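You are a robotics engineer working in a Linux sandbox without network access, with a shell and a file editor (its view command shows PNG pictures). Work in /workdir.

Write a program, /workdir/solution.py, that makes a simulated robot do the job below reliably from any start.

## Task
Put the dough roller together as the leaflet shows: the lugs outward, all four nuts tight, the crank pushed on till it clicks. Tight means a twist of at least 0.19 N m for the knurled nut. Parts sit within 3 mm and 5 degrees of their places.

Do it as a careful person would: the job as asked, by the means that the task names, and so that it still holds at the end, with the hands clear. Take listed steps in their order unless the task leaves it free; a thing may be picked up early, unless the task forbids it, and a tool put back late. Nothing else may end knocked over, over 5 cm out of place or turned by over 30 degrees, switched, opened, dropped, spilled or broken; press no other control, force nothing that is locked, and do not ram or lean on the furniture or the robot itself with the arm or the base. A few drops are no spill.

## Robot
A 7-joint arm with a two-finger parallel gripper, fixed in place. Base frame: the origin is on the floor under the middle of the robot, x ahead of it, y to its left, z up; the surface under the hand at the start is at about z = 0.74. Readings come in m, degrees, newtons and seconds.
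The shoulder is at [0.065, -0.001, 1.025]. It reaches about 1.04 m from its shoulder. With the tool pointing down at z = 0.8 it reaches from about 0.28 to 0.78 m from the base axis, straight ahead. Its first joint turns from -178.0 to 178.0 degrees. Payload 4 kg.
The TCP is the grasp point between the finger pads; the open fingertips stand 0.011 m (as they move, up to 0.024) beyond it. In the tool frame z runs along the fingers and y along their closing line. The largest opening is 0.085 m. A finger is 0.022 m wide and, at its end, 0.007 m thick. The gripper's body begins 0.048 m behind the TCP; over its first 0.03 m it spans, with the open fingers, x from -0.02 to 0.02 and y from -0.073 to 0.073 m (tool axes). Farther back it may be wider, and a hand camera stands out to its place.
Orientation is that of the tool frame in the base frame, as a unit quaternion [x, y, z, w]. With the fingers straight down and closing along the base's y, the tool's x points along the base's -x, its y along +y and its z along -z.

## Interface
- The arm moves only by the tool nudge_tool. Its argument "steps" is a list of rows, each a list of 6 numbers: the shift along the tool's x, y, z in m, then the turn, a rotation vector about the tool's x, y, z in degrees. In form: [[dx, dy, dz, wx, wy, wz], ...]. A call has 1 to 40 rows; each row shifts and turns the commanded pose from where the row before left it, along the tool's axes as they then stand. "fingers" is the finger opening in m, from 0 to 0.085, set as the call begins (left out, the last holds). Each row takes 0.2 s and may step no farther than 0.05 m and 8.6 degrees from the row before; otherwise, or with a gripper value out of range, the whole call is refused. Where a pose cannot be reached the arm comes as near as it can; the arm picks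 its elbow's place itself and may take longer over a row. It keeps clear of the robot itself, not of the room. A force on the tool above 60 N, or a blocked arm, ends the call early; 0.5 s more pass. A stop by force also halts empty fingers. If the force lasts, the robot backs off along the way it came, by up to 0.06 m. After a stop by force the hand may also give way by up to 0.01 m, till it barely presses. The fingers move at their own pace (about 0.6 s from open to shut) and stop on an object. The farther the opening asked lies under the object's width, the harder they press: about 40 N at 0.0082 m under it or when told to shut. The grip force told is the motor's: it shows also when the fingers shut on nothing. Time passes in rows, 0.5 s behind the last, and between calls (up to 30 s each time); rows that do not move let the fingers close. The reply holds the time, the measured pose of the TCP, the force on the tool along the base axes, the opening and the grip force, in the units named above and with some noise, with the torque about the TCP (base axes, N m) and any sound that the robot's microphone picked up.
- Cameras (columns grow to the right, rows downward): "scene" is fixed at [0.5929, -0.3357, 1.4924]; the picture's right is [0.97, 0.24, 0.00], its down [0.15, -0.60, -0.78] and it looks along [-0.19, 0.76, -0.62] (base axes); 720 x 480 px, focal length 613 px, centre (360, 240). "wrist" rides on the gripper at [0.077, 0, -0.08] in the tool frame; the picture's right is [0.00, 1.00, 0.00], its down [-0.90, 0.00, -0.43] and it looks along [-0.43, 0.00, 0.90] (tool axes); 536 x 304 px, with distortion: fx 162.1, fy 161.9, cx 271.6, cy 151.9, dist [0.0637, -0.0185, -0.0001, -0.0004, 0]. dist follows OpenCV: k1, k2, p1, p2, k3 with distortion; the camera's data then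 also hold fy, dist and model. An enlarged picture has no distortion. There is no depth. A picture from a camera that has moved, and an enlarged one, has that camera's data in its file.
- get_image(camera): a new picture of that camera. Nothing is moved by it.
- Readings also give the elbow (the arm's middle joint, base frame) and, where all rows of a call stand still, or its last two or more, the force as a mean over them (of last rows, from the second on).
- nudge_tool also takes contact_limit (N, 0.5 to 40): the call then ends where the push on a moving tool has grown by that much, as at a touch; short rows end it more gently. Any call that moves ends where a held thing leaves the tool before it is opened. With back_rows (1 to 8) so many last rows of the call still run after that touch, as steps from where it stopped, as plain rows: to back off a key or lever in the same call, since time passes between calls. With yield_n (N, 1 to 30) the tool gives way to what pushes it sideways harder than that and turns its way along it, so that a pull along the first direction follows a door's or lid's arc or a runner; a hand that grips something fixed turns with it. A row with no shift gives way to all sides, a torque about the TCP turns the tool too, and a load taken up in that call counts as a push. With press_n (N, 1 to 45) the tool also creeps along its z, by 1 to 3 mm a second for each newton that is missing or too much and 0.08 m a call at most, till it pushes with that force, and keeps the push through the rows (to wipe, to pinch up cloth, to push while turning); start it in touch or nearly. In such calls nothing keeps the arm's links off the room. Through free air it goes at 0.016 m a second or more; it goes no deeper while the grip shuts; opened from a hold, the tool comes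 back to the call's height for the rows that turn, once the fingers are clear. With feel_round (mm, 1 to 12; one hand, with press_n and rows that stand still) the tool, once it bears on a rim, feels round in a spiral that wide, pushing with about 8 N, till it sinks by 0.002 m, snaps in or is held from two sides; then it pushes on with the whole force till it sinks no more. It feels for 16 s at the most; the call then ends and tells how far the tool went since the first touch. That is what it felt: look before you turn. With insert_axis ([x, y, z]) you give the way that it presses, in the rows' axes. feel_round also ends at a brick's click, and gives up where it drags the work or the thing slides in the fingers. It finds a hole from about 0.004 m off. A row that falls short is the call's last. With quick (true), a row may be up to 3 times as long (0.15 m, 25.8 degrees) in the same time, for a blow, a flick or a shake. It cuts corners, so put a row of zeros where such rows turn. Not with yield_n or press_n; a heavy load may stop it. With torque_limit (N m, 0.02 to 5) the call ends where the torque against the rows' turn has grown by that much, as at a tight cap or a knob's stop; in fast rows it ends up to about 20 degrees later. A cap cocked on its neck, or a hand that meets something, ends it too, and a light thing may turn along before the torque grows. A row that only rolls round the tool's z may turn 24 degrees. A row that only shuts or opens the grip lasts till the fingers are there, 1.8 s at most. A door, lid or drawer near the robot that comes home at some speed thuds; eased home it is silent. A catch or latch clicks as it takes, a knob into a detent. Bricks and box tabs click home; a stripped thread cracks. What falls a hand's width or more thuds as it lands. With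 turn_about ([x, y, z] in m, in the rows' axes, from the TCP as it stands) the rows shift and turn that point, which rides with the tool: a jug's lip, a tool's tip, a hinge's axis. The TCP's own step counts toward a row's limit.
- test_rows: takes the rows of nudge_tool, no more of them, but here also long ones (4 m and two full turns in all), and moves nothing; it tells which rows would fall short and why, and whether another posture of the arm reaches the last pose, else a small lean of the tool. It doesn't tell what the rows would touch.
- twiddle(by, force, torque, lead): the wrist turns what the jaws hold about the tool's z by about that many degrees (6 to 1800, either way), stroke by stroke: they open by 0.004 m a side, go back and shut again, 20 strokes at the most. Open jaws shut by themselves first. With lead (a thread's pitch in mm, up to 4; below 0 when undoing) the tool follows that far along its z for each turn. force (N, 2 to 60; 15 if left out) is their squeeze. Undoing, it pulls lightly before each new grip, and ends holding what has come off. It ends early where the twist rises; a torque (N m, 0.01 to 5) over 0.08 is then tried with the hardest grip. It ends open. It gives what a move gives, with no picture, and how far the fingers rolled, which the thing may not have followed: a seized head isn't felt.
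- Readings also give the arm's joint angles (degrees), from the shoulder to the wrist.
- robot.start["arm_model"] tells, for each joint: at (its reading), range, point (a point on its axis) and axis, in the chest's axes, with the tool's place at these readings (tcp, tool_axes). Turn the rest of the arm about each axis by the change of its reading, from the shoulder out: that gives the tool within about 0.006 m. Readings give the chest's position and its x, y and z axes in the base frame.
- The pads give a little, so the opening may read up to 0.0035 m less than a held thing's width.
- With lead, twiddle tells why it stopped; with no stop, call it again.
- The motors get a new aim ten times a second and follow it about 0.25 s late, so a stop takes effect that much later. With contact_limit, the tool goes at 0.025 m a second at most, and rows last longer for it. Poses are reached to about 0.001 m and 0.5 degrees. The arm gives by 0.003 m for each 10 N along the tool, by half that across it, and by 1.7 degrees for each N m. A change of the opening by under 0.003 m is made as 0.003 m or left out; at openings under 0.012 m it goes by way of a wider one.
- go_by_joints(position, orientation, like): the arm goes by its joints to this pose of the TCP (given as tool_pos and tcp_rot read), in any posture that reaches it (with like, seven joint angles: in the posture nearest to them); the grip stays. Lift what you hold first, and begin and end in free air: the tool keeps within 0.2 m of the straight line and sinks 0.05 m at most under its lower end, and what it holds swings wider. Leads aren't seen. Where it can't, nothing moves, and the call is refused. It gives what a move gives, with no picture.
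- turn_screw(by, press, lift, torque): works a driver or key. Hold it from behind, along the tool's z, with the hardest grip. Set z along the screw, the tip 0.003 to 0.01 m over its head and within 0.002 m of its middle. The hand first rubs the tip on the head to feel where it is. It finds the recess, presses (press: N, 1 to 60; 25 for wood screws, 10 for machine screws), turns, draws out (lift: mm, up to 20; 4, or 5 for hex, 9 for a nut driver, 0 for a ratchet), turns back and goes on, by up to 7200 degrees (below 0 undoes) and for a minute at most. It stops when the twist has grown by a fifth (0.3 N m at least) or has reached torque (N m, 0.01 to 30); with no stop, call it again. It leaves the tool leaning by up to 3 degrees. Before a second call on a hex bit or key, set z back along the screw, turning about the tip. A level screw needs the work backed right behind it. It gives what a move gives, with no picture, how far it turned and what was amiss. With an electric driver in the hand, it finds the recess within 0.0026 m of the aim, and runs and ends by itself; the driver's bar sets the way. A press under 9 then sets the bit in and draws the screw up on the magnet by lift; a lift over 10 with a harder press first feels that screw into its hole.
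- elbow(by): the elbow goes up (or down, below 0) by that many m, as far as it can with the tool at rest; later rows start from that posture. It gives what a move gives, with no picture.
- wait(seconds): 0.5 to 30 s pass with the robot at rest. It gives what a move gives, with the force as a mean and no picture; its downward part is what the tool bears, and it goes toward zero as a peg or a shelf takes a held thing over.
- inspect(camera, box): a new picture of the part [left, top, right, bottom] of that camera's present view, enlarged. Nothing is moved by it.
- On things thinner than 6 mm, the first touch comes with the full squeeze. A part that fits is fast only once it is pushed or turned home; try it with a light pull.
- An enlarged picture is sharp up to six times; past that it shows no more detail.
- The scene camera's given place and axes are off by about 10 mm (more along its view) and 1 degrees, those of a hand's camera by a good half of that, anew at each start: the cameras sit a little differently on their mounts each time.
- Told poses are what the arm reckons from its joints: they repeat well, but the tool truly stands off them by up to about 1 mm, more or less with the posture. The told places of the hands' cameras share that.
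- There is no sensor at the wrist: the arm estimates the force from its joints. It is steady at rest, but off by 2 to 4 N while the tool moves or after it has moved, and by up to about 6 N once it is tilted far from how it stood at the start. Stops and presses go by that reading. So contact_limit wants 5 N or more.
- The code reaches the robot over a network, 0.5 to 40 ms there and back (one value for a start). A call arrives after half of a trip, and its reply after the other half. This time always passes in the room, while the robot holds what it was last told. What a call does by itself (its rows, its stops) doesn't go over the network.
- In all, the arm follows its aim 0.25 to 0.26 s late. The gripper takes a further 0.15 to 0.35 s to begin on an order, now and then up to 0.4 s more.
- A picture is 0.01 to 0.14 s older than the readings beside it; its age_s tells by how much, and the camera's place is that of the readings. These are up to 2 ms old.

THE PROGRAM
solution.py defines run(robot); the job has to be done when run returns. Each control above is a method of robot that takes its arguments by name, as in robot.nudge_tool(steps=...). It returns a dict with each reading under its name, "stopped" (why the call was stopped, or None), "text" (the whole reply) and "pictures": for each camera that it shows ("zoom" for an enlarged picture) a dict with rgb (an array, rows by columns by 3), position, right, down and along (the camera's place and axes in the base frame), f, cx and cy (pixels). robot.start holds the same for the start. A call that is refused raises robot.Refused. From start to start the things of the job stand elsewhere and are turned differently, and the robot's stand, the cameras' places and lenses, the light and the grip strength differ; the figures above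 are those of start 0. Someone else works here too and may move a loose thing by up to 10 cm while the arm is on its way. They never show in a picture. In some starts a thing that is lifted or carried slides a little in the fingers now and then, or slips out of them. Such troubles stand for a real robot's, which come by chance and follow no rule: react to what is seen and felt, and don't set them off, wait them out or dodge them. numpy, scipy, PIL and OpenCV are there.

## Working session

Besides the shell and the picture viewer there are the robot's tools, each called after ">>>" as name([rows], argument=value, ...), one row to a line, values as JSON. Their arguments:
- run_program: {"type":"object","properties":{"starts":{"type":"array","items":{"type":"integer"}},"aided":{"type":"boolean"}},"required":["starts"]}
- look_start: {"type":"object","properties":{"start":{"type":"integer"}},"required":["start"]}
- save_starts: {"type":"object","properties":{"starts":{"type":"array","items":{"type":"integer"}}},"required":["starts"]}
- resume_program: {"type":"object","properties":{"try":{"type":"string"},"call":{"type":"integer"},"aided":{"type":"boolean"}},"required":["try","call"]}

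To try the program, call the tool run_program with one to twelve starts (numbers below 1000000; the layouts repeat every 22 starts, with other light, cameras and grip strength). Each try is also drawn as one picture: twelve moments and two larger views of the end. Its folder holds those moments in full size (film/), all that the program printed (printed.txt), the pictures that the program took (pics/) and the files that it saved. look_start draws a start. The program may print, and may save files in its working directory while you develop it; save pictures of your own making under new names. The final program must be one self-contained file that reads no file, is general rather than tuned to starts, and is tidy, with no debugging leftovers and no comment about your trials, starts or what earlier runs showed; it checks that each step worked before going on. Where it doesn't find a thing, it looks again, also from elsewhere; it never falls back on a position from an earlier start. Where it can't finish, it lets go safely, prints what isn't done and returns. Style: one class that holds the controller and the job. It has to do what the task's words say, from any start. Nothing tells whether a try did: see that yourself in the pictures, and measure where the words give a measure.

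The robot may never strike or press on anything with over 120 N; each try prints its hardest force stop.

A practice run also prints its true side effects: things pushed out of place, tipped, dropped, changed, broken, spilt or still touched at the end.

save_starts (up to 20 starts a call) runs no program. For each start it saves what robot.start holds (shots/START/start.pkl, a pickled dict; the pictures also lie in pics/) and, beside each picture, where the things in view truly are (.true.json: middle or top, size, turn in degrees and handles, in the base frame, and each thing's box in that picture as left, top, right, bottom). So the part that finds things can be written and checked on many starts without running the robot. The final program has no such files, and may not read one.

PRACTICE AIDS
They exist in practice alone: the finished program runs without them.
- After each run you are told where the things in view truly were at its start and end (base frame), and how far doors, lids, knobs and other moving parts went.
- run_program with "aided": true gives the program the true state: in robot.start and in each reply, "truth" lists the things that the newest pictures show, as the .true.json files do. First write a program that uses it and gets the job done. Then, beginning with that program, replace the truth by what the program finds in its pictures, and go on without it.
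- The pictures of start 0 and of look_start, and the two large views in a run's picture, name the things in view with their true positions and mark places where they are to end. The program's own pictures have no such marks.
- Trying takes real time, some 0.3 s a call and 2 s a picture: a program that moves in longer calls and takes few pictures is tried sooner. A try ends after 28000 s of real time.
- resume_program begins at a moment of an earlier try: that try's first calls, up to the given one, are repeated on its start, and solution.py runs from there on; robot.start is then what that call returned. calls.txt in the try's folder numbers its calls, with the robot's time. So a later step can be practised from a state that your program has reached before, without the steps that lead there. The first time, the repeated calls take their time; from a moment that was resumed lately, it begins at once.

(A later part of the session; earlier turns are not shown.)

```bash
cd /workdir; cat src/f_job.py
```

```text
# ---------------------------------------------------------------- the job

STEPS = ("bush", "driving roller", "spacer", "idle roller", "pressure block", "bridge", "nut", "crank")
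# Patches of colour that may be parts: colour, least and most area, kinds.
PATCHES = (("pale", 2.5e-3, 2.5e-2, tuple(ROLLERS)), ("pale", 2e-4, 4e-3, ("spacer",)),
           ("green", 2.5e-4, 4e-3, ("bridge", "crank")), ("brass", 2e-4, 3e-3, ("bush",)),
           ("red", 2e-4, 3e-3, ("pressure block",)), ("black", 1.3e-4, 1.6e-3, ("nut",)))
# Spots to look at in a search, in the frame's axes.
STATIONS = ((-0.3, -0.03), (0.28, -0.03), (0.12, 0.22), (0.0, -0.17), (-0.14, 0.17), (0.36, 0.2), (-0.42, -0.16),
            (0.36, -0.17))
# Ways in which a part may have slid in the fingers (mm, mm, degrees).
SLIDES = [(across, along, pitch) for across, along in ((0, 0), (0, 6), (-6, 2), (6, 2)) for pitch in (-14, 0, 14)]
CRUISE = 0.33  # the height over the table at which the hand travels
AMPLE = 6 * MM  # room enough round the hand
SURE = 0.45  # the least mark of a fit that counts as a part
PITCH, THREAD = 1 * MM, 6.4 * MM  # a nut's travel for each turn, and in all
TIGHT = 0.19  # N m


def thing(kind, pose, askew=False):
    return Record(kind=kind, shape=shape_of(kind), pose=pose, askew=askew, regrips=0)


def doubt(kinds):
    """How far the middle of a part may lie from that of its patch of colour."""
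    return 0.06 if kinds[0] in ROLLERS or "crank" in kinds else 0.025


def place_for(pose, entry=0.025 * UP, cost=0.0, seat=None, turning=False, steady=True):
    """Where a part may be let go, the way in (backward from there), and the seat in which it then ends."""
    return Record(pose=pose, entry=entry, cost=cost, seat=seat, turning=turning, steady=steady)


class DoughRollerJob:
    """Controller and job. A step that goes wrong raises RuntimeError; the part is then tried anew."""

    def __init__(self, robot):
        self.robot = robot
        self.arm = measure_arm(robot.start)
        self.frame, self.fixed, self.loose, self.held = None, [], [], None
        self.ground = []  # spots where the table is known to be
        self.way = []  # the tool poses by which the hand gets back up into free air
        self.put = None  # the plan for the seat last aimed at
        self.mishap = None  # where a part was lost
        self.bad_grips, self.unfound, self.clicked = [], set(), False
        self.read(robot.start)
        self.lens = robot.start["pictures"]["wrist"]
        self.camera = inverse(self.tool) @ make_view(self.lens).told
        self.mount = np.eye(4)
        self.table, self.table_colour = 0.74, None

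    # ------------------------------------------------------------ moving

    def read(self, reply):
        """Takes in the readings of a call; tells why the call stopped early, if it did."""
        self.reply = reply
        for line in reply["text"].splitlines():
            if line.startswith("heard"):
                self.clicked = "pop" not in line and (self.clicked or "snap" in line or "click" in line)
        self.tool = shift(*reply["tool_pos"])
        self.tool[:3, :3] = Rotation.from_quat(reply["tcp_rot"]).as_matrix()
        self.aim = self.tool
        if self.held and reply["opening"] / MM < self.held.grip.least - 6:
            part, self.held = self.held, None
            self.mishap = self.tool[:3, 3] * (1, 1, 0) + self.table * UP
            if self.put and gap(self.tool, self.put.loaded[1])[0] > 0.1:
                self.put = None
            self.set_fingers(part.grip.width)
            raise RuntimeError(f"the {part.kind} has left the fingers")
        return reply["stopped"]

    def follow(self, poses, step=0.03, **options):
        """Moves the tool through these poses; tells why it stopped early, if it did.

        Rows count from the commanded pose, which is not told: aim is a running guess at it.
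        """
        path = [self.aim]
        for pose in poses:
            path += between(path[-1], pose, step)
        moves = [inverse(a) @ b for a, b in zip(path, path[1:])]
        rows = [[*map(float, move[:3, 3]), *map(float, np.degrees(rotation_vector(move)))] for move in moves]
        for first in range(0, len(rows), 40):
            stop = self.read(self.robot.nudge_tool(steps=rows[first:first + 40], **options))
            if stop:
                return stop
        distance, angle = gap(path[-1], self.tool)
        if distance < 0.003 and angle < 1.5:
            self.aim = blend(path[-1], self.tool, 0.45)
        return None

    def move(self, poses, step=0.03, **options):
        """Moves through free air, and checks that the tool got there."""
        stop = self.follow(poses, step, **options)
        distance, angle = gap(self.tool, poses[-1])
        if distance > (0.003 if stop else 0.01) or angle > 4:
            raise RuntimeError(f"the hand did not get where it was to go ({stop})")

    def set_fingers(self, opening):
        aim = self.aim
        self.read(self.robot.nudge_tool(steps=[[0.0] * 6], fingers=float(min(opening, 85) * MM)))
        self.aim = aim

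    def leave(self):
        """Goes up the rest of the way that the hand is on."""
        if len(self.way) > 1:
            ahead = 1 + int(np.argmin([min(gap(pose, self.tool)[0] for pose in between(a, b, 0.003))
                                       for a, b in zip(self.way, self.way[1:])]))
            if ahead == 1 and gap(self.tool, self.way[1])[0] > 0.004:
                self.move([self.way[1]], 0.01)
            if len(self.way) > 2:
                self.move(self.way[max(ahead, 2):])
        self.way = []

    def back_out(self):
        """Gets the hand into free air after a mishap: by the way it came, or else straight up."""
        for attempt in range(4):
            try:
                if attempt >= 2:
                    self.way, rise = [], max(0.0, self.table + CRUISE - self.tool[2, 3])
                    self.follow([shift(z=rise) @ self.tool], contact_limit=15)
                return self.leave()
            except (RuntimeError, self.robot.Refused) as trouble:
                print(f"backing out: {trouble}")

    def hop(self, pose, joints, halvings=3):
        """Goes to a pose by the joints; where that is refused, by way of the posture halfway there."""
        try:
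            return self.read(self.robot.go_by_joints(
                position=pose[:3, 3].tolist(), orientation=Rotation.from_matrix(pose[:3, :3]).as_quat().tolist(),
                like=joints.tolist()))
        except self.robot.Refused:
            if not halvings:
                return self.follow([pose])
        middle = (joints + self.reply["joint angles"]) / 2
        while middle[1] > -30 and tool_at(self.arm, middle)[2, 3] < self.table + CRUISE:
            middle[1] -= 2
        return self.hop(tool_at(self.arm, middle), middle, halvings - 1) or self.hop(pose, joints, halvings - 1)

    def fly(self, way):
        """Goes to the top of a way."""
        self.leave()
        top, joints = way[-1], posture(self.arm, way[-1])
        if np.abs(joints - self.reply["joint angles"]).max() > 5:
            stop = self.hop(top, joints)
            if stop or gap(self.tool, top)[0] > 0.03:
                raise RuntimeError(f"the arm did not get across ({stop})")

    def descend(self, way, until=1):
        """Goes down a way, to its last stretch."""
        self.way = way
        if len(way) > until:
            self.move(way[until:][::-1])

    def carry_low(self, way):
        """Brings the held part to a way near over the table, so that it cannot fall far; tells if it found a route."""
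        part = self.held
        bodies = [(hand_shape(round(part.grip.width)), np.eye(4)), (part.shape, inverse(part.grip.pose))]
        route = low_route(self.arm, self.tool, way[2], bodies, self.obstacles(), self.table + LOW + 0.025 * part.askew,
                          ConvexHull(np.array(self.ground)).equations)
        if route is None:
            return False
        try:
            for first in range(0, len(route), 10):
                self.move(route[first:first + 10])
                if abs(self.reply["joint angles"][2]) > 8:
                    self.read(self.robot.elbow(by=0.1))
        finally:
            up = self.plan_way(self.tool, [[]], part.grip.width)
            self.way = up.poses if up else route + way[3:]
        return True

    def go_before(self, way):
        """Goes to the beginning of a way's last stretch, from anywhere."""
        distance, angle = gap(self.tool, way[1])
        if distance < 0.02 and angle < 15 or self.held and self.way and self.carry_low(way):
            self.way = way
            self.move([way[1]], 0.004)
        else:
            self.fly(way)
            self.descend(way)

    def settle(self, pose, back):
        """Comes to a pose again and again from a little way back, till the joints' friction is made up for."""
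        for _ in range(5):
            self.move([shift(*back * 0.006) @ pose, pose], 0.002)
            miss = self.tool[:3, 3] - pose[:3, 3]
            if np.linalg.norm(np.cross(miss, back)) < 0.35 * MM and gap(self.tool, pose)[1] < 0.35:
                break

    # ------------------------------------------------------------ planning

    def obstacles(self, but=None):
        return [(item.shape, item.pose) for item in self.fixed + self.loose if item is not but]

    def plan_way(self, tool, choices, opening, but=None, load=None, beside=None):
        """The roomiest way up from a tool pose that begins with one of these choices of legs.

        load rides on the tool and must be clear after the first leg; beside stays where it is.
        """
        hand, obstacles = hand_shape(round(opening)), self.obstacles(but)
        best = None
        for legs in choices:
            poses = way_up(self.arm, tool, legs, self.table + CRUISE)
            if poses is None or lowest(hand, tool) < self.table + MM:
                continue
            if beside and room_along(self.arm, poses[:3], [(hand, np.eye(4))], [beside], MM) < min(
                    0.4 * MM, clearance(hand, tool, [beside]) - 0.2 * MM):
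                continue
            room = room_along(self.arm, poses, [(hand, np.eye(4))], obstacles, AMPLE)
            if room < (0.1 * MM if self.held else MM) or (best and room <= best.room):
                continue
            if load and room_along(self.arm, poses[1:], [load], obstacles, 2 * MM) < MM:
                continue
            best = Record(poses=poses, room=room, cost=1.2 * ((AMPLE - room) / MM) ** 2)
            if room >= AMPLE:
                break
        return best

    def plan_call(self, part, grip, place, slacks, lift=None, retreat=None):
        """The ways of the empty and of the loaded hand to a part that lies, or is to lie, at place.

        slacks are by how much the empty fingers may be wider than the part (mm), the preferred first;
        lift and retreat prescribe the first legs of the loaded and of the empty hand.
        """
        tool = place @ grip.pose
        back = -tool[:3, 2]
        taken = part is self.held
        if not taken and clearance(hand_shape(round(grip.width + 4)), tool, [(part.shape, place)], 2 * MM) < 1.5 * MM:
            return None
        lifts = [lift] if lift else [[0.04 * UP], [0.012 * UP, 0.12 * back], [0.09 * UP]]
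        retreats = [retreat] if retreat else [[0.055 * back], [0.055 * UP], [0.055 * back, 0.08 * back]]
        loaded = self.plan_way(tool, lifts, grip.width, part, load=(part.shape, inverse(grip.pose)))
        for slack in slacks if loaded else ():
            empty = self.plan_way(tool, retreats, grip.width + slack, part, beside=(part.shape, place))
            if empty:
                return Record(place=place, grip=grip, tool=tool, loaded=loaded.poses, empty=empty.poses,
                              opening=grip.width + slack, cost=max(loaded.cost, empty.cost) + slacks[0] - slack)
        return None

    def room_for(self, part, grip):
        """How much room the hand has where it takes hold of a lying part."""
        return clearance(hand_shape(round(grip.width + 6)), part.pose @ grip.pose, self.obstacles(part), AMPLE)

    def reluctance(self, tool):
        """The cost of taking hold with the tool in this pose: more, where a grip like it has failed."""
        gaps = [gap(tool, other) for other in self.bad_grips]
        return strain(self.arm, tool) + 25 * sum(distance < 0.005 and angle < 12 for distance, angle in gaps)

    def effort(self, place, grip):
        tool = place.pose @ grip.pose
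        rise = rise_for(grip.width, tool, self.table)
        return rise if rise == np.inf else strain(self.arm, tool, place.turning) + place.cost + 2 * rise / MM

    def plan_put(self, part, grip, goal, bound=np.inf):
        """The best way to bring a part in this grip to one of the goal's places."""
        best = None
        costs = [self.effort(place, grip) for place in goal]
        for rank, k in enumerate(np.argsort(costs)):
            if costs[k] >= bound - 1 or rank > (5 if best else 12):
                break
            rise = rise_for(grip.width, goal[k].pose @ grip.pose, self.table)
            call = self.plan_call(part, grip, shift(z=rise) @ goal[k].pose, (6,), [goal[k].entry])
            if call and call.cost + costs[k] < bound:
                best, call.goal = call, goal[k]
                bound = best.cost = call.cost + costs[k]
        return best

    def plan_carry(self, part, goal, bound=np.inf):
        """The best grip for taking a lying part to the goal."""
        best = None
        final = goal[0].seat is not None
        grips = [grip for grip in grips_for(part.kind, part.pose, self.table, part.askew) if grip.fits or not final]
        near = [grip.cost + 8 * grip.skew * final + self.reluctance(part.pose @ grip.pose) for grip in grips]
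        far = [min(self.effort(place, grip) for place in goal) if cost < np.inf else np.inf
               for grip, cost in zip(grips, near)]
        patience = 400
        for k in np.argsort(np.add(near, far)):
            if near[k] + far[k] >= bound or patience < 0:
                break
            if not best and self.room_for(part, grips[k]) < MM:
                continue
            patience -= 1
            pick = self.plan_call(part, grips[k], part.pose, (12, 6))
            if pick:
                cost = near[k] + pick.cost
                put = self.plan_put(part, grips[k], goal, bound - cost)
                if put:
                    best = Record(part=part, grip=grips[k], pick=pick, goal=goal, final=final, cost=cost + put.cost)
                    bound, patience = best.cost - 3, max(30, 4 * best.cost)
        return best

    def seat_goal(self, kind, pose, entry):
        """The places in which a part counts as seated; if need be, a block slides the last bit by itself."""
        entry = self.frame.pose[:3, :3] @ np.array(entry) * MM
        seats = [self.frame.pose @ pose @ twin for twin in twins(kind)]
< truncated lines 298-674 >
....pose), part.shape.middle) - 0.01 * unit(put.goal.entry)
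        view = self.sight_held(around(mouth, 0.035))
        put.tool = self.sight_frame(view) @ inverse(self.frame.pose) @ put.place @ part.grip.pose

    def sight_seated(self, kind, put):
        """The part that is in this seat or on its way in, if there is one, and whether it is the wrong way round."""
        shape, seat, back = shape_of(kind), put.goal.seat, unit(put.goal.entry)
        poses = [seat @ twin for twin in twins(kind)] if kind == "crank" else [seat]
        corners = np.vstack([carry(pose, shape.vertices) for pose in poses])
        view = self.picture(np.vstack([corners, around(corners.mean(0) + 0.005 * back, 0.045)]))
        seen = self.sight_frame(view) @ inverse(self.frame.pose)
        view.blockers = [view.hand] + [(other, seen @ pose) for other, pose in self.obstacles()]
        pose = max(poses, key=lambda pose: colour_match(shape, seen @ pose, view))
        play, swing = 0.002 if kind in ROLLERS else 0.0003, 0.1 if kind == "crank" else 0.005
        spread = [play, 0.0003, 0.0003, swing, 0.005, 0.005, 0.002]
        best, least = None, 0.3
        for short in np.arange(0, np.linalg.norm(put.goal.entry), 0.004):
            def place(x, view, short=short):
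                return seen @ shift(*back * (short + x[6])) @ pose @ twist(x[:6]), view.pose

            x, share, count = fit_edges(shape, [view], place, spread, np.array([2.5, 1.5, 1, 0.5]) * MM, most=200)
            mark = np.sqrt(share * colour_match(shape, place(x, view)[0], view)) * count / (count + 10)
            if mark > least:
                best, least = place(x, view)[0], mark + 0.05
        if best is None:
            return None, False
        return thing(kind, inverse(seen) @ best), gap(best, right_way_round(kind, best, [view]))[1] > 90

    # ------------------------------------------------------------ handling

    def grasp(self, part, call):
        """Goes the last stretch down to a part and shuts the fingers on it."""
        grip, way = call.grip, call.empty
        tool = part.pose @ grip.pose
        self.way = [tool, tool @ inverse(way[0]) @ way[1]] + way[2:]
        self.bad_grips.append(tool)
        self.move([self.way[1]])
        if self.follow([tool], 0.005, contact_limit=8):
            self.move([tool], 0.002, contact_limit=8)
        self.set_fingers(0)
        if not grip.least - 4 < self.reply["opening"] / MM < grip.width + 2:
            self.set_fingers(call.opening)
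            raise RuntimeError(f"the fingers did not close on the {part.kind} as they should")
        self.bad_grips.pop()
        miss = inverse(tool) @ self.tool
        sits = twist(np.r_[miss[:3, 3], rotation_vector(miss)] * (1, 0, 1, 0, 1, 0))
        part.grip, self.held = Record(pose=grip.pose @ sits, width=grip.width, least=grip.least), part

    def pick(self, plan):
        """Lifts a part as planned; tells whether it was still there to be taken."""
        part, call = plan.part, plan.pick
        self.fly(call.empty)
        if self.reply["opening"] < 0.08:
            self.set_fingers(85)
        known = list(self.loose)
        self.scan()
        if list(map(id, known)) != list(map(id, self.loose)):
            return False
        self.set_fingers(call.opening)
        self.descend(call.empty)
        there = self.sight_lying(part)
        distance, angle = gap(part.pose, call.place)
        if there and (distance > 0.005 or angle > 5 and part.kind != "nut"):
            return False
        if there:
            if part.kind == "nut":
                part.pose[:3, :3] = call.place[:3, :3]
            self.grasp(part, call)
            self.way = [self.tool, part.pose @ inverse(call.place) @ call.loaded[1]] + call.loaded[2:]
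        else:
            self.mishap = part.pose[:3, 3]
        self.loose = [item for item in self.loose if item is not part]
        self.move([self.way[1]], 0.01)
        return there

    def release(self, put):
        """Opens the fingers a little and draws them off the part."""
        self.held = None
        self.way = [pose @ inverse(put.empty[0]) @ self.tool for pose in put.empty]
        self.set_fingers(put.opening)
        self.move([self.way[1]], 0.01)

    def set_down(self, goals):
        """Sets the held part down at the first of these goals that its grip allows, or else anyhow.

        A part that may come to lie otherwise than planned counts as lost, and will be searched for there.
        """
        part, self.put = self.held, None
        goals = goals + [self.rest_goal(part)]
        put = next(filter(None, (self.plan_put(part, part.grip, goal) for goal in goals)), None)
        if put is None:
            raise RuntimeError(f"there is no way to set the {part.kind} down")
        self.go_before(put.loaded)
        self.follow([shift(z=-0.004) @ put.tool], 0.003, contact_limit=6)
        part.pose, part.regrips = put.goal.pose, part.regrips + 1
        if put.goal.steady and not part.askew:
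            self.loose.append(part)
        else:
            self.mishap = part.pose[:3, 3]
        self.release(put)

    def take(self, kind, seat):
        """Ends with a part of this kind in the hand, in a grip that suits the seat."""
        new_looks = 2
        for _ in range(14):
            if set(self.missing()) - (self.unfound - {kind}):
                self.search()
            plan = self.choose(kind, seat)
            if plan is None:
                stuck = [part for part in self.loose if part.kind == kind]
                if not stuck or not new_looks:
                    break
                self.loose = [part for part in self.loose if part.kind != kind]
                self.mishap, new_looks = stuck[0].pose[:3, 3], new_looks - 1
            elif self.pick(plan):
                if plan.final:
                    return
                self.sight_held()
                self.set_down([plan.goal])
        raise LookupError(f"no {kind} was found that could be taken")

    def line_up(self, seat):
        """Brings the held part before the mouth of its seat; tells whether its grip allows that."""
        part = self.held
        self.sight_held()
        if part.askew:
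            return False
        for _ in range(4):
            put = self.plan_put(part, part.grip, seat)
            if put is None:
                return False
            self.put, seat, entry, planned = put, [put.goal], put.goal.entry, put.tool
            self.go_before(put.loaded)
            self.sight_put(put)
            distance, angle = gap(put.tool, planned)
            if distance < 0.0025 and angle < 2:
                self.way = put.loaded = [put.tool, shift(*entry) @ put.tool] + put.loaded[2:]
                self.settle(put.loaded[1], unit(entry))
                return True
        raise RuntimeError(f"the {part.kind} does not keep still in the fingers")

    def short_of(self, put):
        return (self.tool[:3, 3] - put.tool[:3, 3]) @ unit(put.goal.entry)

    def way_round(self, put):
        """The way to shift a part that has caught: a block outward, a roller off its gear or off its collar."""
        if self.held.kind in ROLLERS:
            return self.frame.pose[:3, 0] * (1 if self.short_of(put) > 0.018 else -1)
        return put.place[:3, 0] * (self.held.kind in BLOCKS)

    def slide_in(self, put, rest=0.0):
        """Moves the part along its way in till it bears, with no more than rest left; feels round if it catches."""
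        back = unit(put.goal.entry)
        line = put.tool
        for attempt in range(5):
            if attempt in (1, 3):
                line = shift(*self.way_round(put) * 0.8 * MM) @ line
                self.follow([shift(*back * (self.short_of(put) + 0.002)) @ line], 0.002)
            elif attempt == 2:
                self.read(self.robot.nudge_tool(steps=[[0.0] * 6] * 3, press_n=8, feel_round=3,
                                                insert_axis=(-back @ self.tool[:3, :3]).tolist()))
                line = shift(*-back * self.short_of(put)) @ self.tool
            if self.short_of(put) > rest - 0.001:
                self.follow([shift(*back * (rest - 0.003)) @ line], 0.004, contact_limit=6)
            if self.short_of(put) < rest + 0.0015:
                return
        raise RuntimeError(f"the {self.held.kind} did not go in")

    def bed_roller(self, put):
        """Lays the roller into its bearings, midway between them, so that the next blocks pass its ends."""
        self.slide_in(put)
        self.sight_put(put)
        axis = self.frame.pose[:3, 0]
        for _ in range(6):
            if abs((self.tool[:3, 3] - put.tool[:3, 3]) @ axis - 0.2 * MM) < 0.35 * MM:
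                break
            bedded = shift(*axis * 0.2 * MM) @ put.tool
            self.move([shift(z=0.004) @ bedded, bedded], 0.002)

    def twiddle(self, put, height, degrees, torque):
        """Turns on the nut that stands so high over its seat; tells whether it resisted as a tight one does."""
        if self.short_of(put) > height + 1.5 * MM:
            self.move([shift(*put.tool[:3, 3] + height * UP - self.tool[:3, 3]) @ self.tool], 0.003)
        stop = self.read(self.robot.twiddle(by=degrees, force=15, torque=torque, lead=PITCH / MM))
        self.way = [pose @ inverse(put.empty[0]) @ self.tool for pose in put.empty]
        slipped = re.search(r"at about ([\d.]+) N m", stop or "")
        if stop and "torque asked" not in stop and not (slipped and float(slipped[1]) > 1.3 * TIGHT):
            raise RuntimeError(f"the nut could not be turned ({stop})")
        return bool(stop)

    def screw_down(self, put):
        """Sets the nut on its thread and turns it till it twice resists with well over the twist called tight."""
        if self.short_of(put) > THREAD + 0.0015:
            self.slide_in(put, THREAD)
        self.held, stops, height = None, 0, self.short_of(put)
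        for _ in range(16):
            if self.twiddle(put, height, 360, 1.6 * TIGHT):
                stops += 1 + self.twiddle(put, height, 90, 2.4 * TIGHT)
            if stops >= 2:
                return
            if self.short_of(put) < -0.004:
                break
            height = max(height - PITCH, -0.5 * MM)
        raise RuntimeError("the nut did not get tight")

    def push(self, way, force):
        """Moves slowly this way till the force has grown by so much; tells whether it did."""
        return bool(self.follow([shift(*way * (6 + force) * MM) @ self.tool], 1.2 * MM, contact_limit=force))

    def press_on(self, put):
        """Pushes the crank on till it clicks, tries it with a light pull and pushes it home again."""
        back = unit(put.goal.entry)
        self.clicked = False
        self.slide_in(put, 0.004)
        for force in (8, 16, 28, 40):
            self.push(-back, force)
            if self.clicked:
                break
        else:
            self.read(self.robot.nudge_tool(steps=[[0.0] * 6] * 10, press_n=45,
                                            insert_axis=(-back @ self.tool[:3, :3]).tolist()))
            self.follow([put.tool], 0.003)
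        fast = self.push(back, 6) and self.short_of(put) < 0.005
        self.push(-back, min(40, force + 4))
        if not self.clicked and not (fast and self.short_of(put) < 0.001):
            raise RuntimeError("the crank did not click home")

    def check_seat(self, kind, driven):
        """Looks whether a part sits in the seat last aimed at; takes hold of one that is only on its way in."""
        put = self.put
        self.set_fingers(put.opening)
        if gap(self.tool, put.empty[1])[0] > 0.02:
            self.go_before(put.empty)
        part, wrong_way = self.sight_seated(kind, put)
        if part is None:
            self.put = None
            return False
        back = unit(put.goal.entry)
        short = (part.pose[:3, 3] - put.goal.seat[:3, 3]) @ back
        wrong_way = wrong_way or kind == "nut" and short < -0.003
        if driven and short < 0.002 and not wrong_way:
            part.pose[:3, 3] = put.goal.seat[:3, 3]
            self.fixed.append(part)
            return True
        part.pose = shift(*back * short) @ put.goal.seat
        self.grasp(part, put)
        self.way = put.loaded
        if wrong_way:
            part.grip.pose = shift(z=COLLAR * MM * (kind == "nut")) @ look_alike(kind) @ part.grip.pose
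            raise RuntimeError(f"the {kind} is the wrong way round")
        return False

    def fit(self, kind, pose, entry):
        """Puts one part into its seat, and sees that it is there."""
        insert = {"nut": self.screw_down, "crank": self.press_on, "driving roller": self.bed_roller,
                  "idle roller": self.bed_roller}.get(kind, self.slide_in)
        self.put, driven = None, False
        for attempt in range(12):
            seat = self.seat_goal(kind, pose @ turn("x", 11.25 * attempt * (kind == "idle roller")), entry)
            try:
                at_seat = self.put and not self.held
                if at_seat and self.check_seat(kind, driven or insert == self.slide_in):
                    return
                driven = False
                if not self.held:
                    at_seat = False
                    self.take(kind, seat)
                if at_seat or self.line_up(seat):
                    insert(self.put)
                    driven = True
                    self.release(self.put)
                else:
                    self.set_down(self.regrip_goals(self.held, seat))
            except (RuntimeError, self.robot.Refused) as trouble:
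                print(f"{kind}: {trouble}")
                self.back_out()
        raise LookupError(f"no way was found to fit the {kind}")

    def let_go(self):
        """Puts down what the hand holds: at a free spot, else on whatever lies under it."""
        try:
            self.set_down([])
        except (RuntimeError, self.robot.Refused) as trouble:
            print(f"letting go: {trouble}")
            self.back_out()
        if self.held:
            self.held, self.way = None, [shift(z=self.table - self.tool[2, 3]) @ self.tool, self.tool]
            self.follow(self.way[:1], contact_limit=6)
            self.set_fingers(self.reply["opening"] / MM + 12)

    def run(self):
        try:
            self.find_frame()
            self.find_leaflet()
            for kind in STEPS:
                for pose, entry in seats_for(kind):
                    self.fit(kind, pose, entry)
            print("The dough roller is put together.")
        except Exception as trouble:
            fitted = [item.kind for item in self.fixed]
            left = {kind: len(seats_for(kind)) - fitted.count(kind) for kind in STEPS}
            print(f"Not finished: {trouble}. Still to fit:",
                  ", ".join(f"{count} x {kind}" for kind, count in left.items() if count))
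            if self.held:
                self.let_go()
        self.back_out()


def run(robot):
    DoughRollerJob(robot).run()
```

```bash
cd /workdir; sed -n 295,680p src/f_job.py
```

```text
        """The places in which a part counts as seated; if need be, a block slides the last bit by itself."""
        entry = self.frame.pose[:3, :3] @ np.array(entry) * MM
        seats = [self.frame.pose @ pose @ twin for twin in twins(kind)]
        return [place_for(shift(z=short) @ seat, entry - short * UP, short and 35 + short / MM, seat, kind == "nut")
                for seat in seats for short in ((0, 0.007, 0.014) if kind in ("bush", "spacer") else (0,))]

    def free_stands(self, part):
        """Roomy places on the table, among those where things have been seen standing, each turned every way."""
        hull = ConvexHull(np.array(self.ground)).equations
        grid = np.array([(x, y, 0) for x in np.arange(-0.5, 0.5, 0.025) for y in np.arange(-0.3, 0.3, 0.025)])
        spots = carry(self.frame.pose, grid)
        spots = spots[(spots[:, :2] @ hull[:, :2].T + hull[:, 2]).max(1) < 0.01 - 0.5 * part.shape.radius]
        room = np.min([np.linalg.norm(spots[:, None, :2] - carry(pose, shape.probes[::3])[None, :, :2], axis=2).min(1)
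                       - (0.04 if shape.high[2] > 0.1 else 0) for shape, pose in self.obstacles(part)], axis=0)
        room -= part.shape.radius
        reach = np.linalg.norm(spots[:, :2] - self.arm.shoulder[:2], axis=1)
        costs = 60 * abs(reach - 0.5) + 400 * np.maximum(0, 0.05 - room)
        chosen = []
        for k in np.argsort(costs):
            if room[k] > 0 and all(np.linalg.norm(spots[k] - other) > 0.07 for other, _ in chosen):
                chosen.append((spots[k], costs[k]))
        return [(shift(*spot) @ turn("z", yaw), cost) for spot, cost in chosen[:5] for yaw in range(0, 360, 20)]

    def rest_goal(self, part):
        """Where to set a part down in any of its rests, or else turned as it is; a roller goes into the cradle."""
        if part.kind in ROLLERS:
            others = [(item.shape, item.pose) for item in self.loose if item is not part]
            lanes = [item.pose @ shift(0, side * CRADLE_LANE * MM, CRADLE_AXIS * MM) @ turn("z", yaw)
                     for item in self.fixed if item.kind == "cradle" for side in (-1, 1) for yaw in (0, 180)]
            return [place_for(lane @ twin, cost=300) for lane in lanes
                    if clearance(part.shape, lane, others) > 0 for twin in twins(part.kind)]
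        now = self.tool @ inverse(part.grip.pose) if part is self.held else part.pose
        return [place_for(stand @ rest, cost=cost + 300 + 30 * rank, steady=False)
                for stand, cost in self.free_stands(part)
                for rank, rest in enumerate(rests(part.kind) + [grounded(part.shape, now)])]

    def stages(self, part, stands, rest, onward):
        """The places in one rest from which a part can be taken on by one of these (grip, cost)."""
        places, obstacles = [], self.obstacles(part)
        for stand, cost in stands:
            ranked = sorted((strain(self.arm, stand @ rest @ grip.pose) + more, k)
                            for k, (grip, more) in enumerate(onward))
            for total, k in ranked[:4]:
                grip = onward[k][0]
                if total < np.inf and clearance(hand_shape(round(grip.width + 12)), stand @ rest @ grip.pose,
                                                obstacles) > AMPLE:
                    places.append(place_for(stand @ rest, cost=cost + total))
                    break
        return places

    def regrip_goals(self, part, seat):
        """Where to set a part down for a new grip: upright, so that it can go on to its seat; or turned halfway."""
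        upright, *others = rests(part.kind)
        stands, table = self.free_stands(part), shift(z=self.table)
        options = [grip for grip in grips_for(part.kind, table @ upright, self.table) if grip.fits]
        hopes = [grip.cost + 8 * grip.skew + min(self.effort(place, grip) for place in seat) for grip in options]
        finals = []
        for k in np.argsort(hopes):
            if hopes[k] >= min([cost + 8 for _, cost in finals], default=np.inf) or len(finals) > 30:
                break
            put = self.plan_put(part, options[k], seat)
            if put:
                finals.append((options[k], options[k].cost + 8 * options[k].skew + put.cost))
        halfway = []
        for rest in others if part.pose[2, 2] < 0.9 else ():
            onward = [(grip, grip.cost + 200) for grip in grips_for(part.kind, table @ rest, self.table)
                      if rise_for(grip.width, table @ upright @ grip.pose, self.table) < np.inf]
            halfway += self.stages(part, stands, rest, onward)
        return [goal for goal in (self.stages(part, stands, upright, finals), halfway) if goal]

    def plan_rescue(self, part):
        """The roomiest grip, however slight, on a part in a tight place, to get it out and set it down in the open."""
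        obstacles, goal = self.obstacles(part), self.rest_goal(part)
        grips = [grip for grip in grips_for(part.kind, part.pose, self.table, askew=True, anyhow=True)
                 if self.reluctance(part.pose @ grip.pose) < 25]
        rooms = [self.room_for(part, grip) / MM for grip in grips]
        order = np.argsort([0.2 * grip.cost - room for grip, room in zip(grips, rooms)])
        grips = [grips[k] for k in order if rooms[k] > 1] if goal else []
        for wriggling, grip in [(False, grip) for grip in grips[:300]] + [(True, grip) for grip in grips[:20]]:
            legs = wriggle(self.arm, part, grip, obstacles) if wriggling else None
            pick = (legs or not wriggling) and self.plan_call(part, grip, part.pose, (6,), legs, legs)
            if pick and self.plan_put(part, grip, goal):
                return Record(part=part, grip=grip, pick=pick, goal=goal, final=False, cost=pick.cost)
        return None

    def choose(self, kind, seat):
        """A near part of a kind and its grip: straight to the seat if that goes well, else to a new grip."""
        parts = sorted((part for part in self.loose if part.kind == kind),
                       key=lambda part: gap(part.pose, seat[0].pose)[0])
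        best = None
        for part in parts:
            best = self.plan_carry(part, seat, best.cost - 8 if best else np.inf) or best
        if best is None or best.cost > 40 and not any(part.regrips for part in parts):
            for part in parts:
                for goal in self.regrip_goals(part, seat):
                    plan = self.plan_carry(part, goal, best.cost - 10 if best else np.inf)
                    if plan:
                        best = plan
                        break
        return best or next(filter(None, (self.plan_rescue(part) for part in parts if not part.regrips)), None)

    # ------------------------------------------------------------ looking

    def picture(self, points=None):
        """A picture of the hand camera; given points, the part that shows them, enlarged."""
        if points is None:
            picture = self.robot.get_image(camera="wrist")["pictures"]["wrist"]
        else:
            seen = carry(inverse(self.tool @ self.camera @ self.mount), points)
            rays = np.clip(seen[:, :2] / np.maximum(seen[:, 2:], 0.02), -1.7, 1.7)
            square = (rays ** 2).sum(1, keepdims=True)
            k1, k2 = self.lens["dist"][:2]
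            size = np.array(self.lens["rgb"].shape[1::-1], float)
            pixels = np.clip(rays * (1 + k1 * square + k2 * square ** 2) * self.lens["f"]
                             + (self.lens["cx"], self.lens["cy"]), 0, size)
            half = size / 2 * np.clip((np.ptp(pixels, axis=0) / size).max(), 1 / 5.9, 0.98)
            middle = np.clip((pixels.min(0) + pixels.max(0)) / 2, half, size - half)
            window = np.r_[middle - half, middle + half].tolist()
            picture = self.robot.inspect(camera="wrist", box=window)["pictures"]["zoom"]
        view = paint(make_view(picture), self.table_colour)
        view.pose, view.tool = view.told @ self.mount, view.told @ inverse(self.camera)
        opening = self.held.grip.width if self.held else self.reply["opening"] / MM
        view.hand = (hand_shape(round(opening), False), view.tool)
        view.blockers = [view.hand] + self.obstacles()
        if points is None:
            self.table_colour = view.table
        return view

    def go_and_face(self, point, distance, slopes=(0, 15, 30, 45, -15, -30), bearing=180, spin=0):
        """Points the camera at a point. Bearing (where the camera stands) and spin (where the picture's
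        top is) count from the direction away from the robot. Tells whether it got there."""
        outward = heading(point - self.arm.shoulder)
        for slope in slopes:
            along = -(turn("z", outward + bearing) @ turn("y", slope))[:3, 2]
            right = unit(np.cross(along, turn("z", outward + spin)[:3, 0]))
            camera = shift(*point - distance * along)
            camera[:3, :3] = np.column_stack([right, np.cross(along, right), along])
            tool = camera @ inverse(self.camera)
            free = tool[2, 3] > self.table + 0.24 and np.linalg.norm(tool[:2, 3] - self.arm.shoulder[:2]) > 0.26
            way = free and strain(self.arm, tool) < 30 and self.plan_way(tool, [[]], 85)
            if way:
                try:
                    self.fly(way.poses)
                    self.descend(way.poses, 0)
                    return True
                except (RuntimeError, self.robot.Refused) as trouble:
                    print(f"looking: {trouble}")
                    self.back_out()
        return False

    def spot_frame(self, view):
        """The frame's rough pose in a picture, or None."""
        best = (None, 0.3)
        for middle, area in blobs(view, "green", self.table + 0.06, whole=False)[:3]:
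            if area > 3e-3:
                poses = [shift(*middle[:2], self.table) @ turn("z", yaw) for yaw in range(0, 360, 5)]
                best = max(best, locate(shape_of("frame"), [view], poses, 0.13, 0.004)[0], key=lambda fit: fit[1])
        return best[0]

    def find_frame(self):
        """Finds the frame: in the scene picture, else by looking round with the hand camera."""
        for azimuth in (None, 20, 60, -20, 100, -60):
            if azimuth is None:
                view = paint(make_view(self.robot.get_image(camera="scene")["pictures"]["scene"]))
            elif self.go_and_face(carry(turn("z", azimuth), (0.55, 0, self.table)), 0.48):
                view = self.picture()
            rough = self.spot_frame(view)
            if rough is not None and self.calibrate(rough):
                return
        raise LookupError("the frame was not found")

    def find_leaflet(self):
        """Looks behind the frame for the leaflet, which the hand has to keep clear of."""
        best = (None, 0.2)
        for along in (-0.25, 0, 0.25):
            stand = self.frame.pose @ shift(along, 0.21)
            if best[1] < SURE and self.go_and_face(stand[:3, 3], 0.52, (30, 40, 20)):
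                poses = [stand @ shift(x) @ turn("z", yaw) for x in np.arange(-0.16, 0.17, 0.04)
                         for yaw in range(-24, 25, 3)]
                fits = locate(shape_of("leaflet"), [self.picture()], poses, 0.07, 0.005, 6)
                best = max(best, fits[0], key=lambda fit: fit[1])
        if best[0] is not None:
            self.fixed.append(thing("leaflet", best[0]))

    def calibrate(self, rough):
        """Measures the frame, and how the hand camera sits on its mount, from several sides; tells if it could."""
        shape = shape_of("frame")
        self.go_and_face(carry(rough, shape.middle), 0.36)
        pose = self.spot_frame(self.picture())
        if pose is None:
            return False
        views = []
        for distance, slopes, bearing, spin in ((0.36, (0, 15), 180, 0), (0.36, (35, 25, 15), 110, -30),
                                                (0.3, (5, 15, 25), 200, -100), (0.36, (35, 25, 15), 250, 30),
                                                (0.3, (5, 15, 25), 160, 100), (0.28, (10, 0), 0, 0)):
            if self.go_and_face(carry(pose, shape.middle), distance, slopes, bearing, spin):
                views.append(self.picture(carry(pose, shape.middle + (shape.vertices - shape.middle) * 1.15)))
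                views[-1].blockers = [views[-1].hand]

        def place(x, view):
            return pose @ twist(x[:6]), view.told @ twist(x[6:])

        spread = [0.01, 0.01, 0.002, 0.001, 0.001, 0.05] + [0.006] * 3 + [0.012] * 3
        x, share, _ = fit_edges(shape, views, place, spread, np.array([14, 10, 7, 5, 3, 2, 1, 1]) * MM)
        if share < 0.45:
            return False
        self.frame, self.mount = thing("frame", pose @ twist(x[:6])), twist(x[6:])
        self.fixed.append(self.frame)
        self.table = self.frame.pose[2, 3]
        self.ground = list(carry(self.frame.pose, shape.vertices)[:, :2])
        return True

    def support(self, shape, pose):
        """How far a shape hovers over the table or the things on it; below zero, how far it reaches into them."""
        return min(lowest(shape, pose) - self.table, clearance(shape, pose, self.obstacles()))

    def is_roller(self, kind, pose, views):
        """Whether a roller is of this kind: by its shaft, or where that is hidden, as the only one not yet found."""
        seen = {roller_kind(pose, view) for view in views}
        return kind in seen or seen == {None} and set(self.missing()) & set(ROLLERS) == {kind}

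    def recognise(self, kinds, spot, views):
        """Enters the part of one of these kinds that the pictures show near a spot; with one picture, if upright."""
        askew, found = len(views) > 1, []
        for kind in kinds:
            shape = shape_of(kind)
            fits = locate(shape, views, lying_poses(kind, spot, self.table, not askew), doubt(kinds),
                          0.0015 if kind in ROLLERS else 0.0008, 24 if askew else 3, askew)
            for pose, mark in sorted(fits, key=lambda fit: 30 * askew * abs(self.support(shape, fit[0])) - fit[1]):
                if mark < SURE:
                    continue
                pose = right_way_round(kind, pose, views, askew)
                if (max(in_sight(shape, pose, view) for view in views) > 0.5 and self.support(shape, pose) > -0.005
                        and (kind not in ROLLERS or self.is_roller(kind, pose, views))):
                    found.append((sum(evidence(shape, pose, view, mark) for view in views), thing(kind, pose, askew)))
                    break
        if found:
            self.add(max(found, key=lambda entry: entry[0])[1])

    def picture_for(self, kinds, spot):
        return self.picture(around(spot, doubt(kinds) + max(shape_of(kind).radius for kind in kinds)))

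    def look_closely(self, kind, ray):
        """Looks from several sides for a part that lies somewhere along a line of sight, any way up."""
        spot, wide, close = ray[0], [], []
        for slopes, bearing in (((30, 20), 90), ((30, 20), 270), ((0, 15, 30), 180), ((45, 35), 150), ((45, 35), 210)):
            if len(close) < 3 and self.go_and_face(spot, 0.38, slopes, bearing):
                wide.append(self.picture())
                spot = triangulate(ray, COLOUR_OF[kind], wide)
                close.insert(0, self.picture_for([kind], spot))
        if close:
            self.recognise([kind], spot, close)

    def add(self, part):
        """Enters a part in the list of loose ones; under a roller, looks for the cradle."""
        if any(item.kind == part.kind and gap(item.pose, part.pose)[0] < 0.003 for item in self.loose):
            return
        middle = carry(part.pose, part.shape.middle)
        self.loose = [item for item in self.loose
                      if np.linalg.norm(carry(item.pose, item.shape.middle) - middle) > 0.02] + [part]
        self.ground.append(middle[:2])
        if part.kind in ROLLERS and abs(part.pose[2, 3] - self.table - CRADLE_AXIS * MM) < 0.003:
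            view = self.picture(around(middle, 0.17))
            under = shift(*part.pose[:2, 3], self.table) @ turn("z", heading(part.pose[:3, 0]))
            pose, mark = max((fit_lying(shape_of("cradle"), under @ shift(0, side * CRADLE_LANE * MM), [view],
                                        np.array([3, 2, 1]) * MM) for side in (-1, 1)), key=lambda fit: fit[1])
            if mark > 0.3 or not any(item.kind == "cradle" for item in self.fixed):
                self.fixed = [item for item in self.fixed if item.kind != "cradle"] + [thing("cradle", pose)]

    def scan(self):
        """Brings the list of loose parts up to date with a wide picture, which it gives.

        After a mishap, parts may lie any way up and are left to the closer look of a search.
        """
        view = self.picture()
        self.loose = [part for part in self.loose if not is_missing(part.shape, part.pose, view)]
        for colour, least, most, kinds in PATCHES if self.mishap is None else ():
            tried = []
            while True:
                view.blockers = [view.hand] + self.obstacles()
                spots = [spot for spot, area in blobs(view, colour, self.table + 0.015)
                         if least < area < most and self.within_range(spot, view, tried)]
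                if not spots:
                    break
                tried.append(spots[0])
                self.recognise(kinds, spots[0], [self.picture_for(kinds, spots[0])])
        return view

    def within_range(self, spot, view, tried):
        return (np.linalg.norm(spot - self.frame.pose[:3, 3]) < 0.75 and np.linalg.norm(spot - view.pose[:3, 3]) < 0.62
                and all(np.linalg.norm(spot - other) > 0.025 for other in tried))

    def missing(self):
        """The kinds of which not all parts have been found."""
        known = [item.kind for item in self.fixed + self.loose]
        return [kind for kind in STEPS if known.count(kind) < len(seats_for(kind))]

    def search(self):
        """Looks over the table from one station after another, till no part is missing."""
        self.leave()
        self.set_fingers(85)
        stations = list(carry(self.frame.pose, [(x, y, 0) for x, y in STATIONS]))
        for spin in (0, 80, -80):
            tried = {kind: [] for kind in STEPS}
            for station in stations if self.mishap is None else [self.mishap] + stations:
                if self.missing() and self.go_and_face(station, 0.42, spin=spin):
                    view = self.scan()
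                    for kind in self.missing() if self.mishap is not None else ():
                        self.follow_up(kind, view, tried[kind])
            if self.mishap is None:
                self.mishap = stations[0]
        self.unfound = set(self.missing())
        if not self.unfound:
            self.mishap = None

    def follow_up(self, kind, view, tried):
        """Looks closely at the patches in a wide picture that might be a missing part, the likeliest first."""
        colour, least, most, _ = next(patch for patch in PATCHES if kind in patch[3])
        view.blockers = [view.hand] + self.obstacles()
        middle, eye = self.frame.pose[:3, 3], view.pose[:3, 3]
        spots = [spot for bare, reach in ((0.1, np.inf), (0, 0.3))
                 for spot, area in blobs(view, colour, self.table + 0.01, bare=bare)
                 if 0.5 * least < area < 3 * most and np.linalg.norm(spot - middle) < reach]
        for spot in sorted(spots, key=lambda spot: np.linalg.norm(spot - self.mishap)):
            if kind in self.missing() and self.within_range(spot, view, tried):
                tried.append(spot)
                self.look_closely(kind, np.linspace(spot, spot + (eye - spot) * 0.2 / (eye - spot)[2], 50))

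    def sight_lying(self, part):
        """Measures a lying part from close by; tells whether it is still there."""
        middle = carry(part.pose, part.shape.middle)
        view = self.picture(carry(part.pose, part.shape.vertices) * 1.4 - 0.4 * middle)
        view.blockers = [view.hand] + self.obstacles(part)
        pose, mark = fit_lying(part.shape, part.pose, [view], np.array([4, 3, 2, 1, 0.6]) * MM)
        poses = [shift(*middle) @ turn("z", yaw) @ shift(*-middle) @ part.pose for yaw in range(-12, 13, 4)]
        other, other_mark = locate(part.shape, [view], poses, 0.02, 0.0008, tries=1)[0]
        part.pose = right_way_round(part.kind, other if other_mark > mark + 0.03 else pose, [view])
        return max(mark, other_mark) > 0.35

    def sight_held(self, also=np.zeros((0, 3))):
        """Measures how the held part sits in the fingers, where it may have slid; gives the picture.

        A part that cannot be made out there counts as askew.
        """
        part = self.held
        corners = carry(self.tool @ inverse(part.grip.pose), part.shape.vertices)
        view = self.picture(np.vstack([corners * 1.3 - 0.3 * corners.mean(0), also]))
        pivot = shift(z=(5 + finger_rise(part.grip.width)) * MM)

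        def place(x, view):
            return view.tool @ pivot @ twist(x) @ inverse(pivot) @ inverse(part.grip.pose), view.pose

        near = [0.001, 0.0001, 0.001, 0.0005, 0.02, 0.0005]
        wide = [0.005, 0.0001, 0.005, 0.0005, 0.15, 0.0005]
        x, share, _ = fit_edges(part.shape, [view], place, near, np.array([2, 1.5, 1, 0.5, 0.4]) * MM)
        for across, along, pitch in SLIDES:
            other, other_share, _ = fit_edges(part.shape, [view], place, wide, np.array([4, 2.5, 1.5, 0.8, 0.4]) * MM,
                                              [across * MM, 0, along * MM, 0, np.radians(pitch), 0], most=200)
            if other_share > share + 0.04:
                x, share = other, other_share
        part.askew = share < 0.25
        if not part.askew:
            part.grip.pose = inverse(place(x, view)[0]) @ view.tool
        view.blockers.append((part.shape, view.tool @ inverse(part.grip.pose)))
        return view

    def sight_frame(self, view):
        """The frame's pose as this picture has it."""
        def place(x, view):
            return self.frame.pose @ twist(x), view.pose

        view.blockers = [entry for entry in view.blockers if entry[0] is not self.frame.shape]
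        spread = [0.0007] * 3 + [0.001] * 3
        x, _, _ = fit_edges(self.frame.shape, [view], place, spread, np.array([2, 1, 0.6, 0.4]) * MM)
        return place(x, view)[0]

    def sight_put(self, put):
        """Corrects the tool's pose at the seat by a picture of both the held part and the frame."""
        part = self.held
        mouth = carry(self.tool @ inverse(part.grip.pose), part.shape.middle) - 0.01 * unit(put.goal.entry)
        view = self.sight_held(around(mouth, 0.035))
        put.tool = self.sight_frame(view) @ inverse(self.frame.pose) @ put.place @ part.grip.pose

    def sight_seated(self, kind, put):
        """The part that is in this seat or on its way in, if there is one, and whether it is the wrong way round."""
        shape, seat, back = shape_of(kind), put.goal.seat, unit(put.goal.entry)
```

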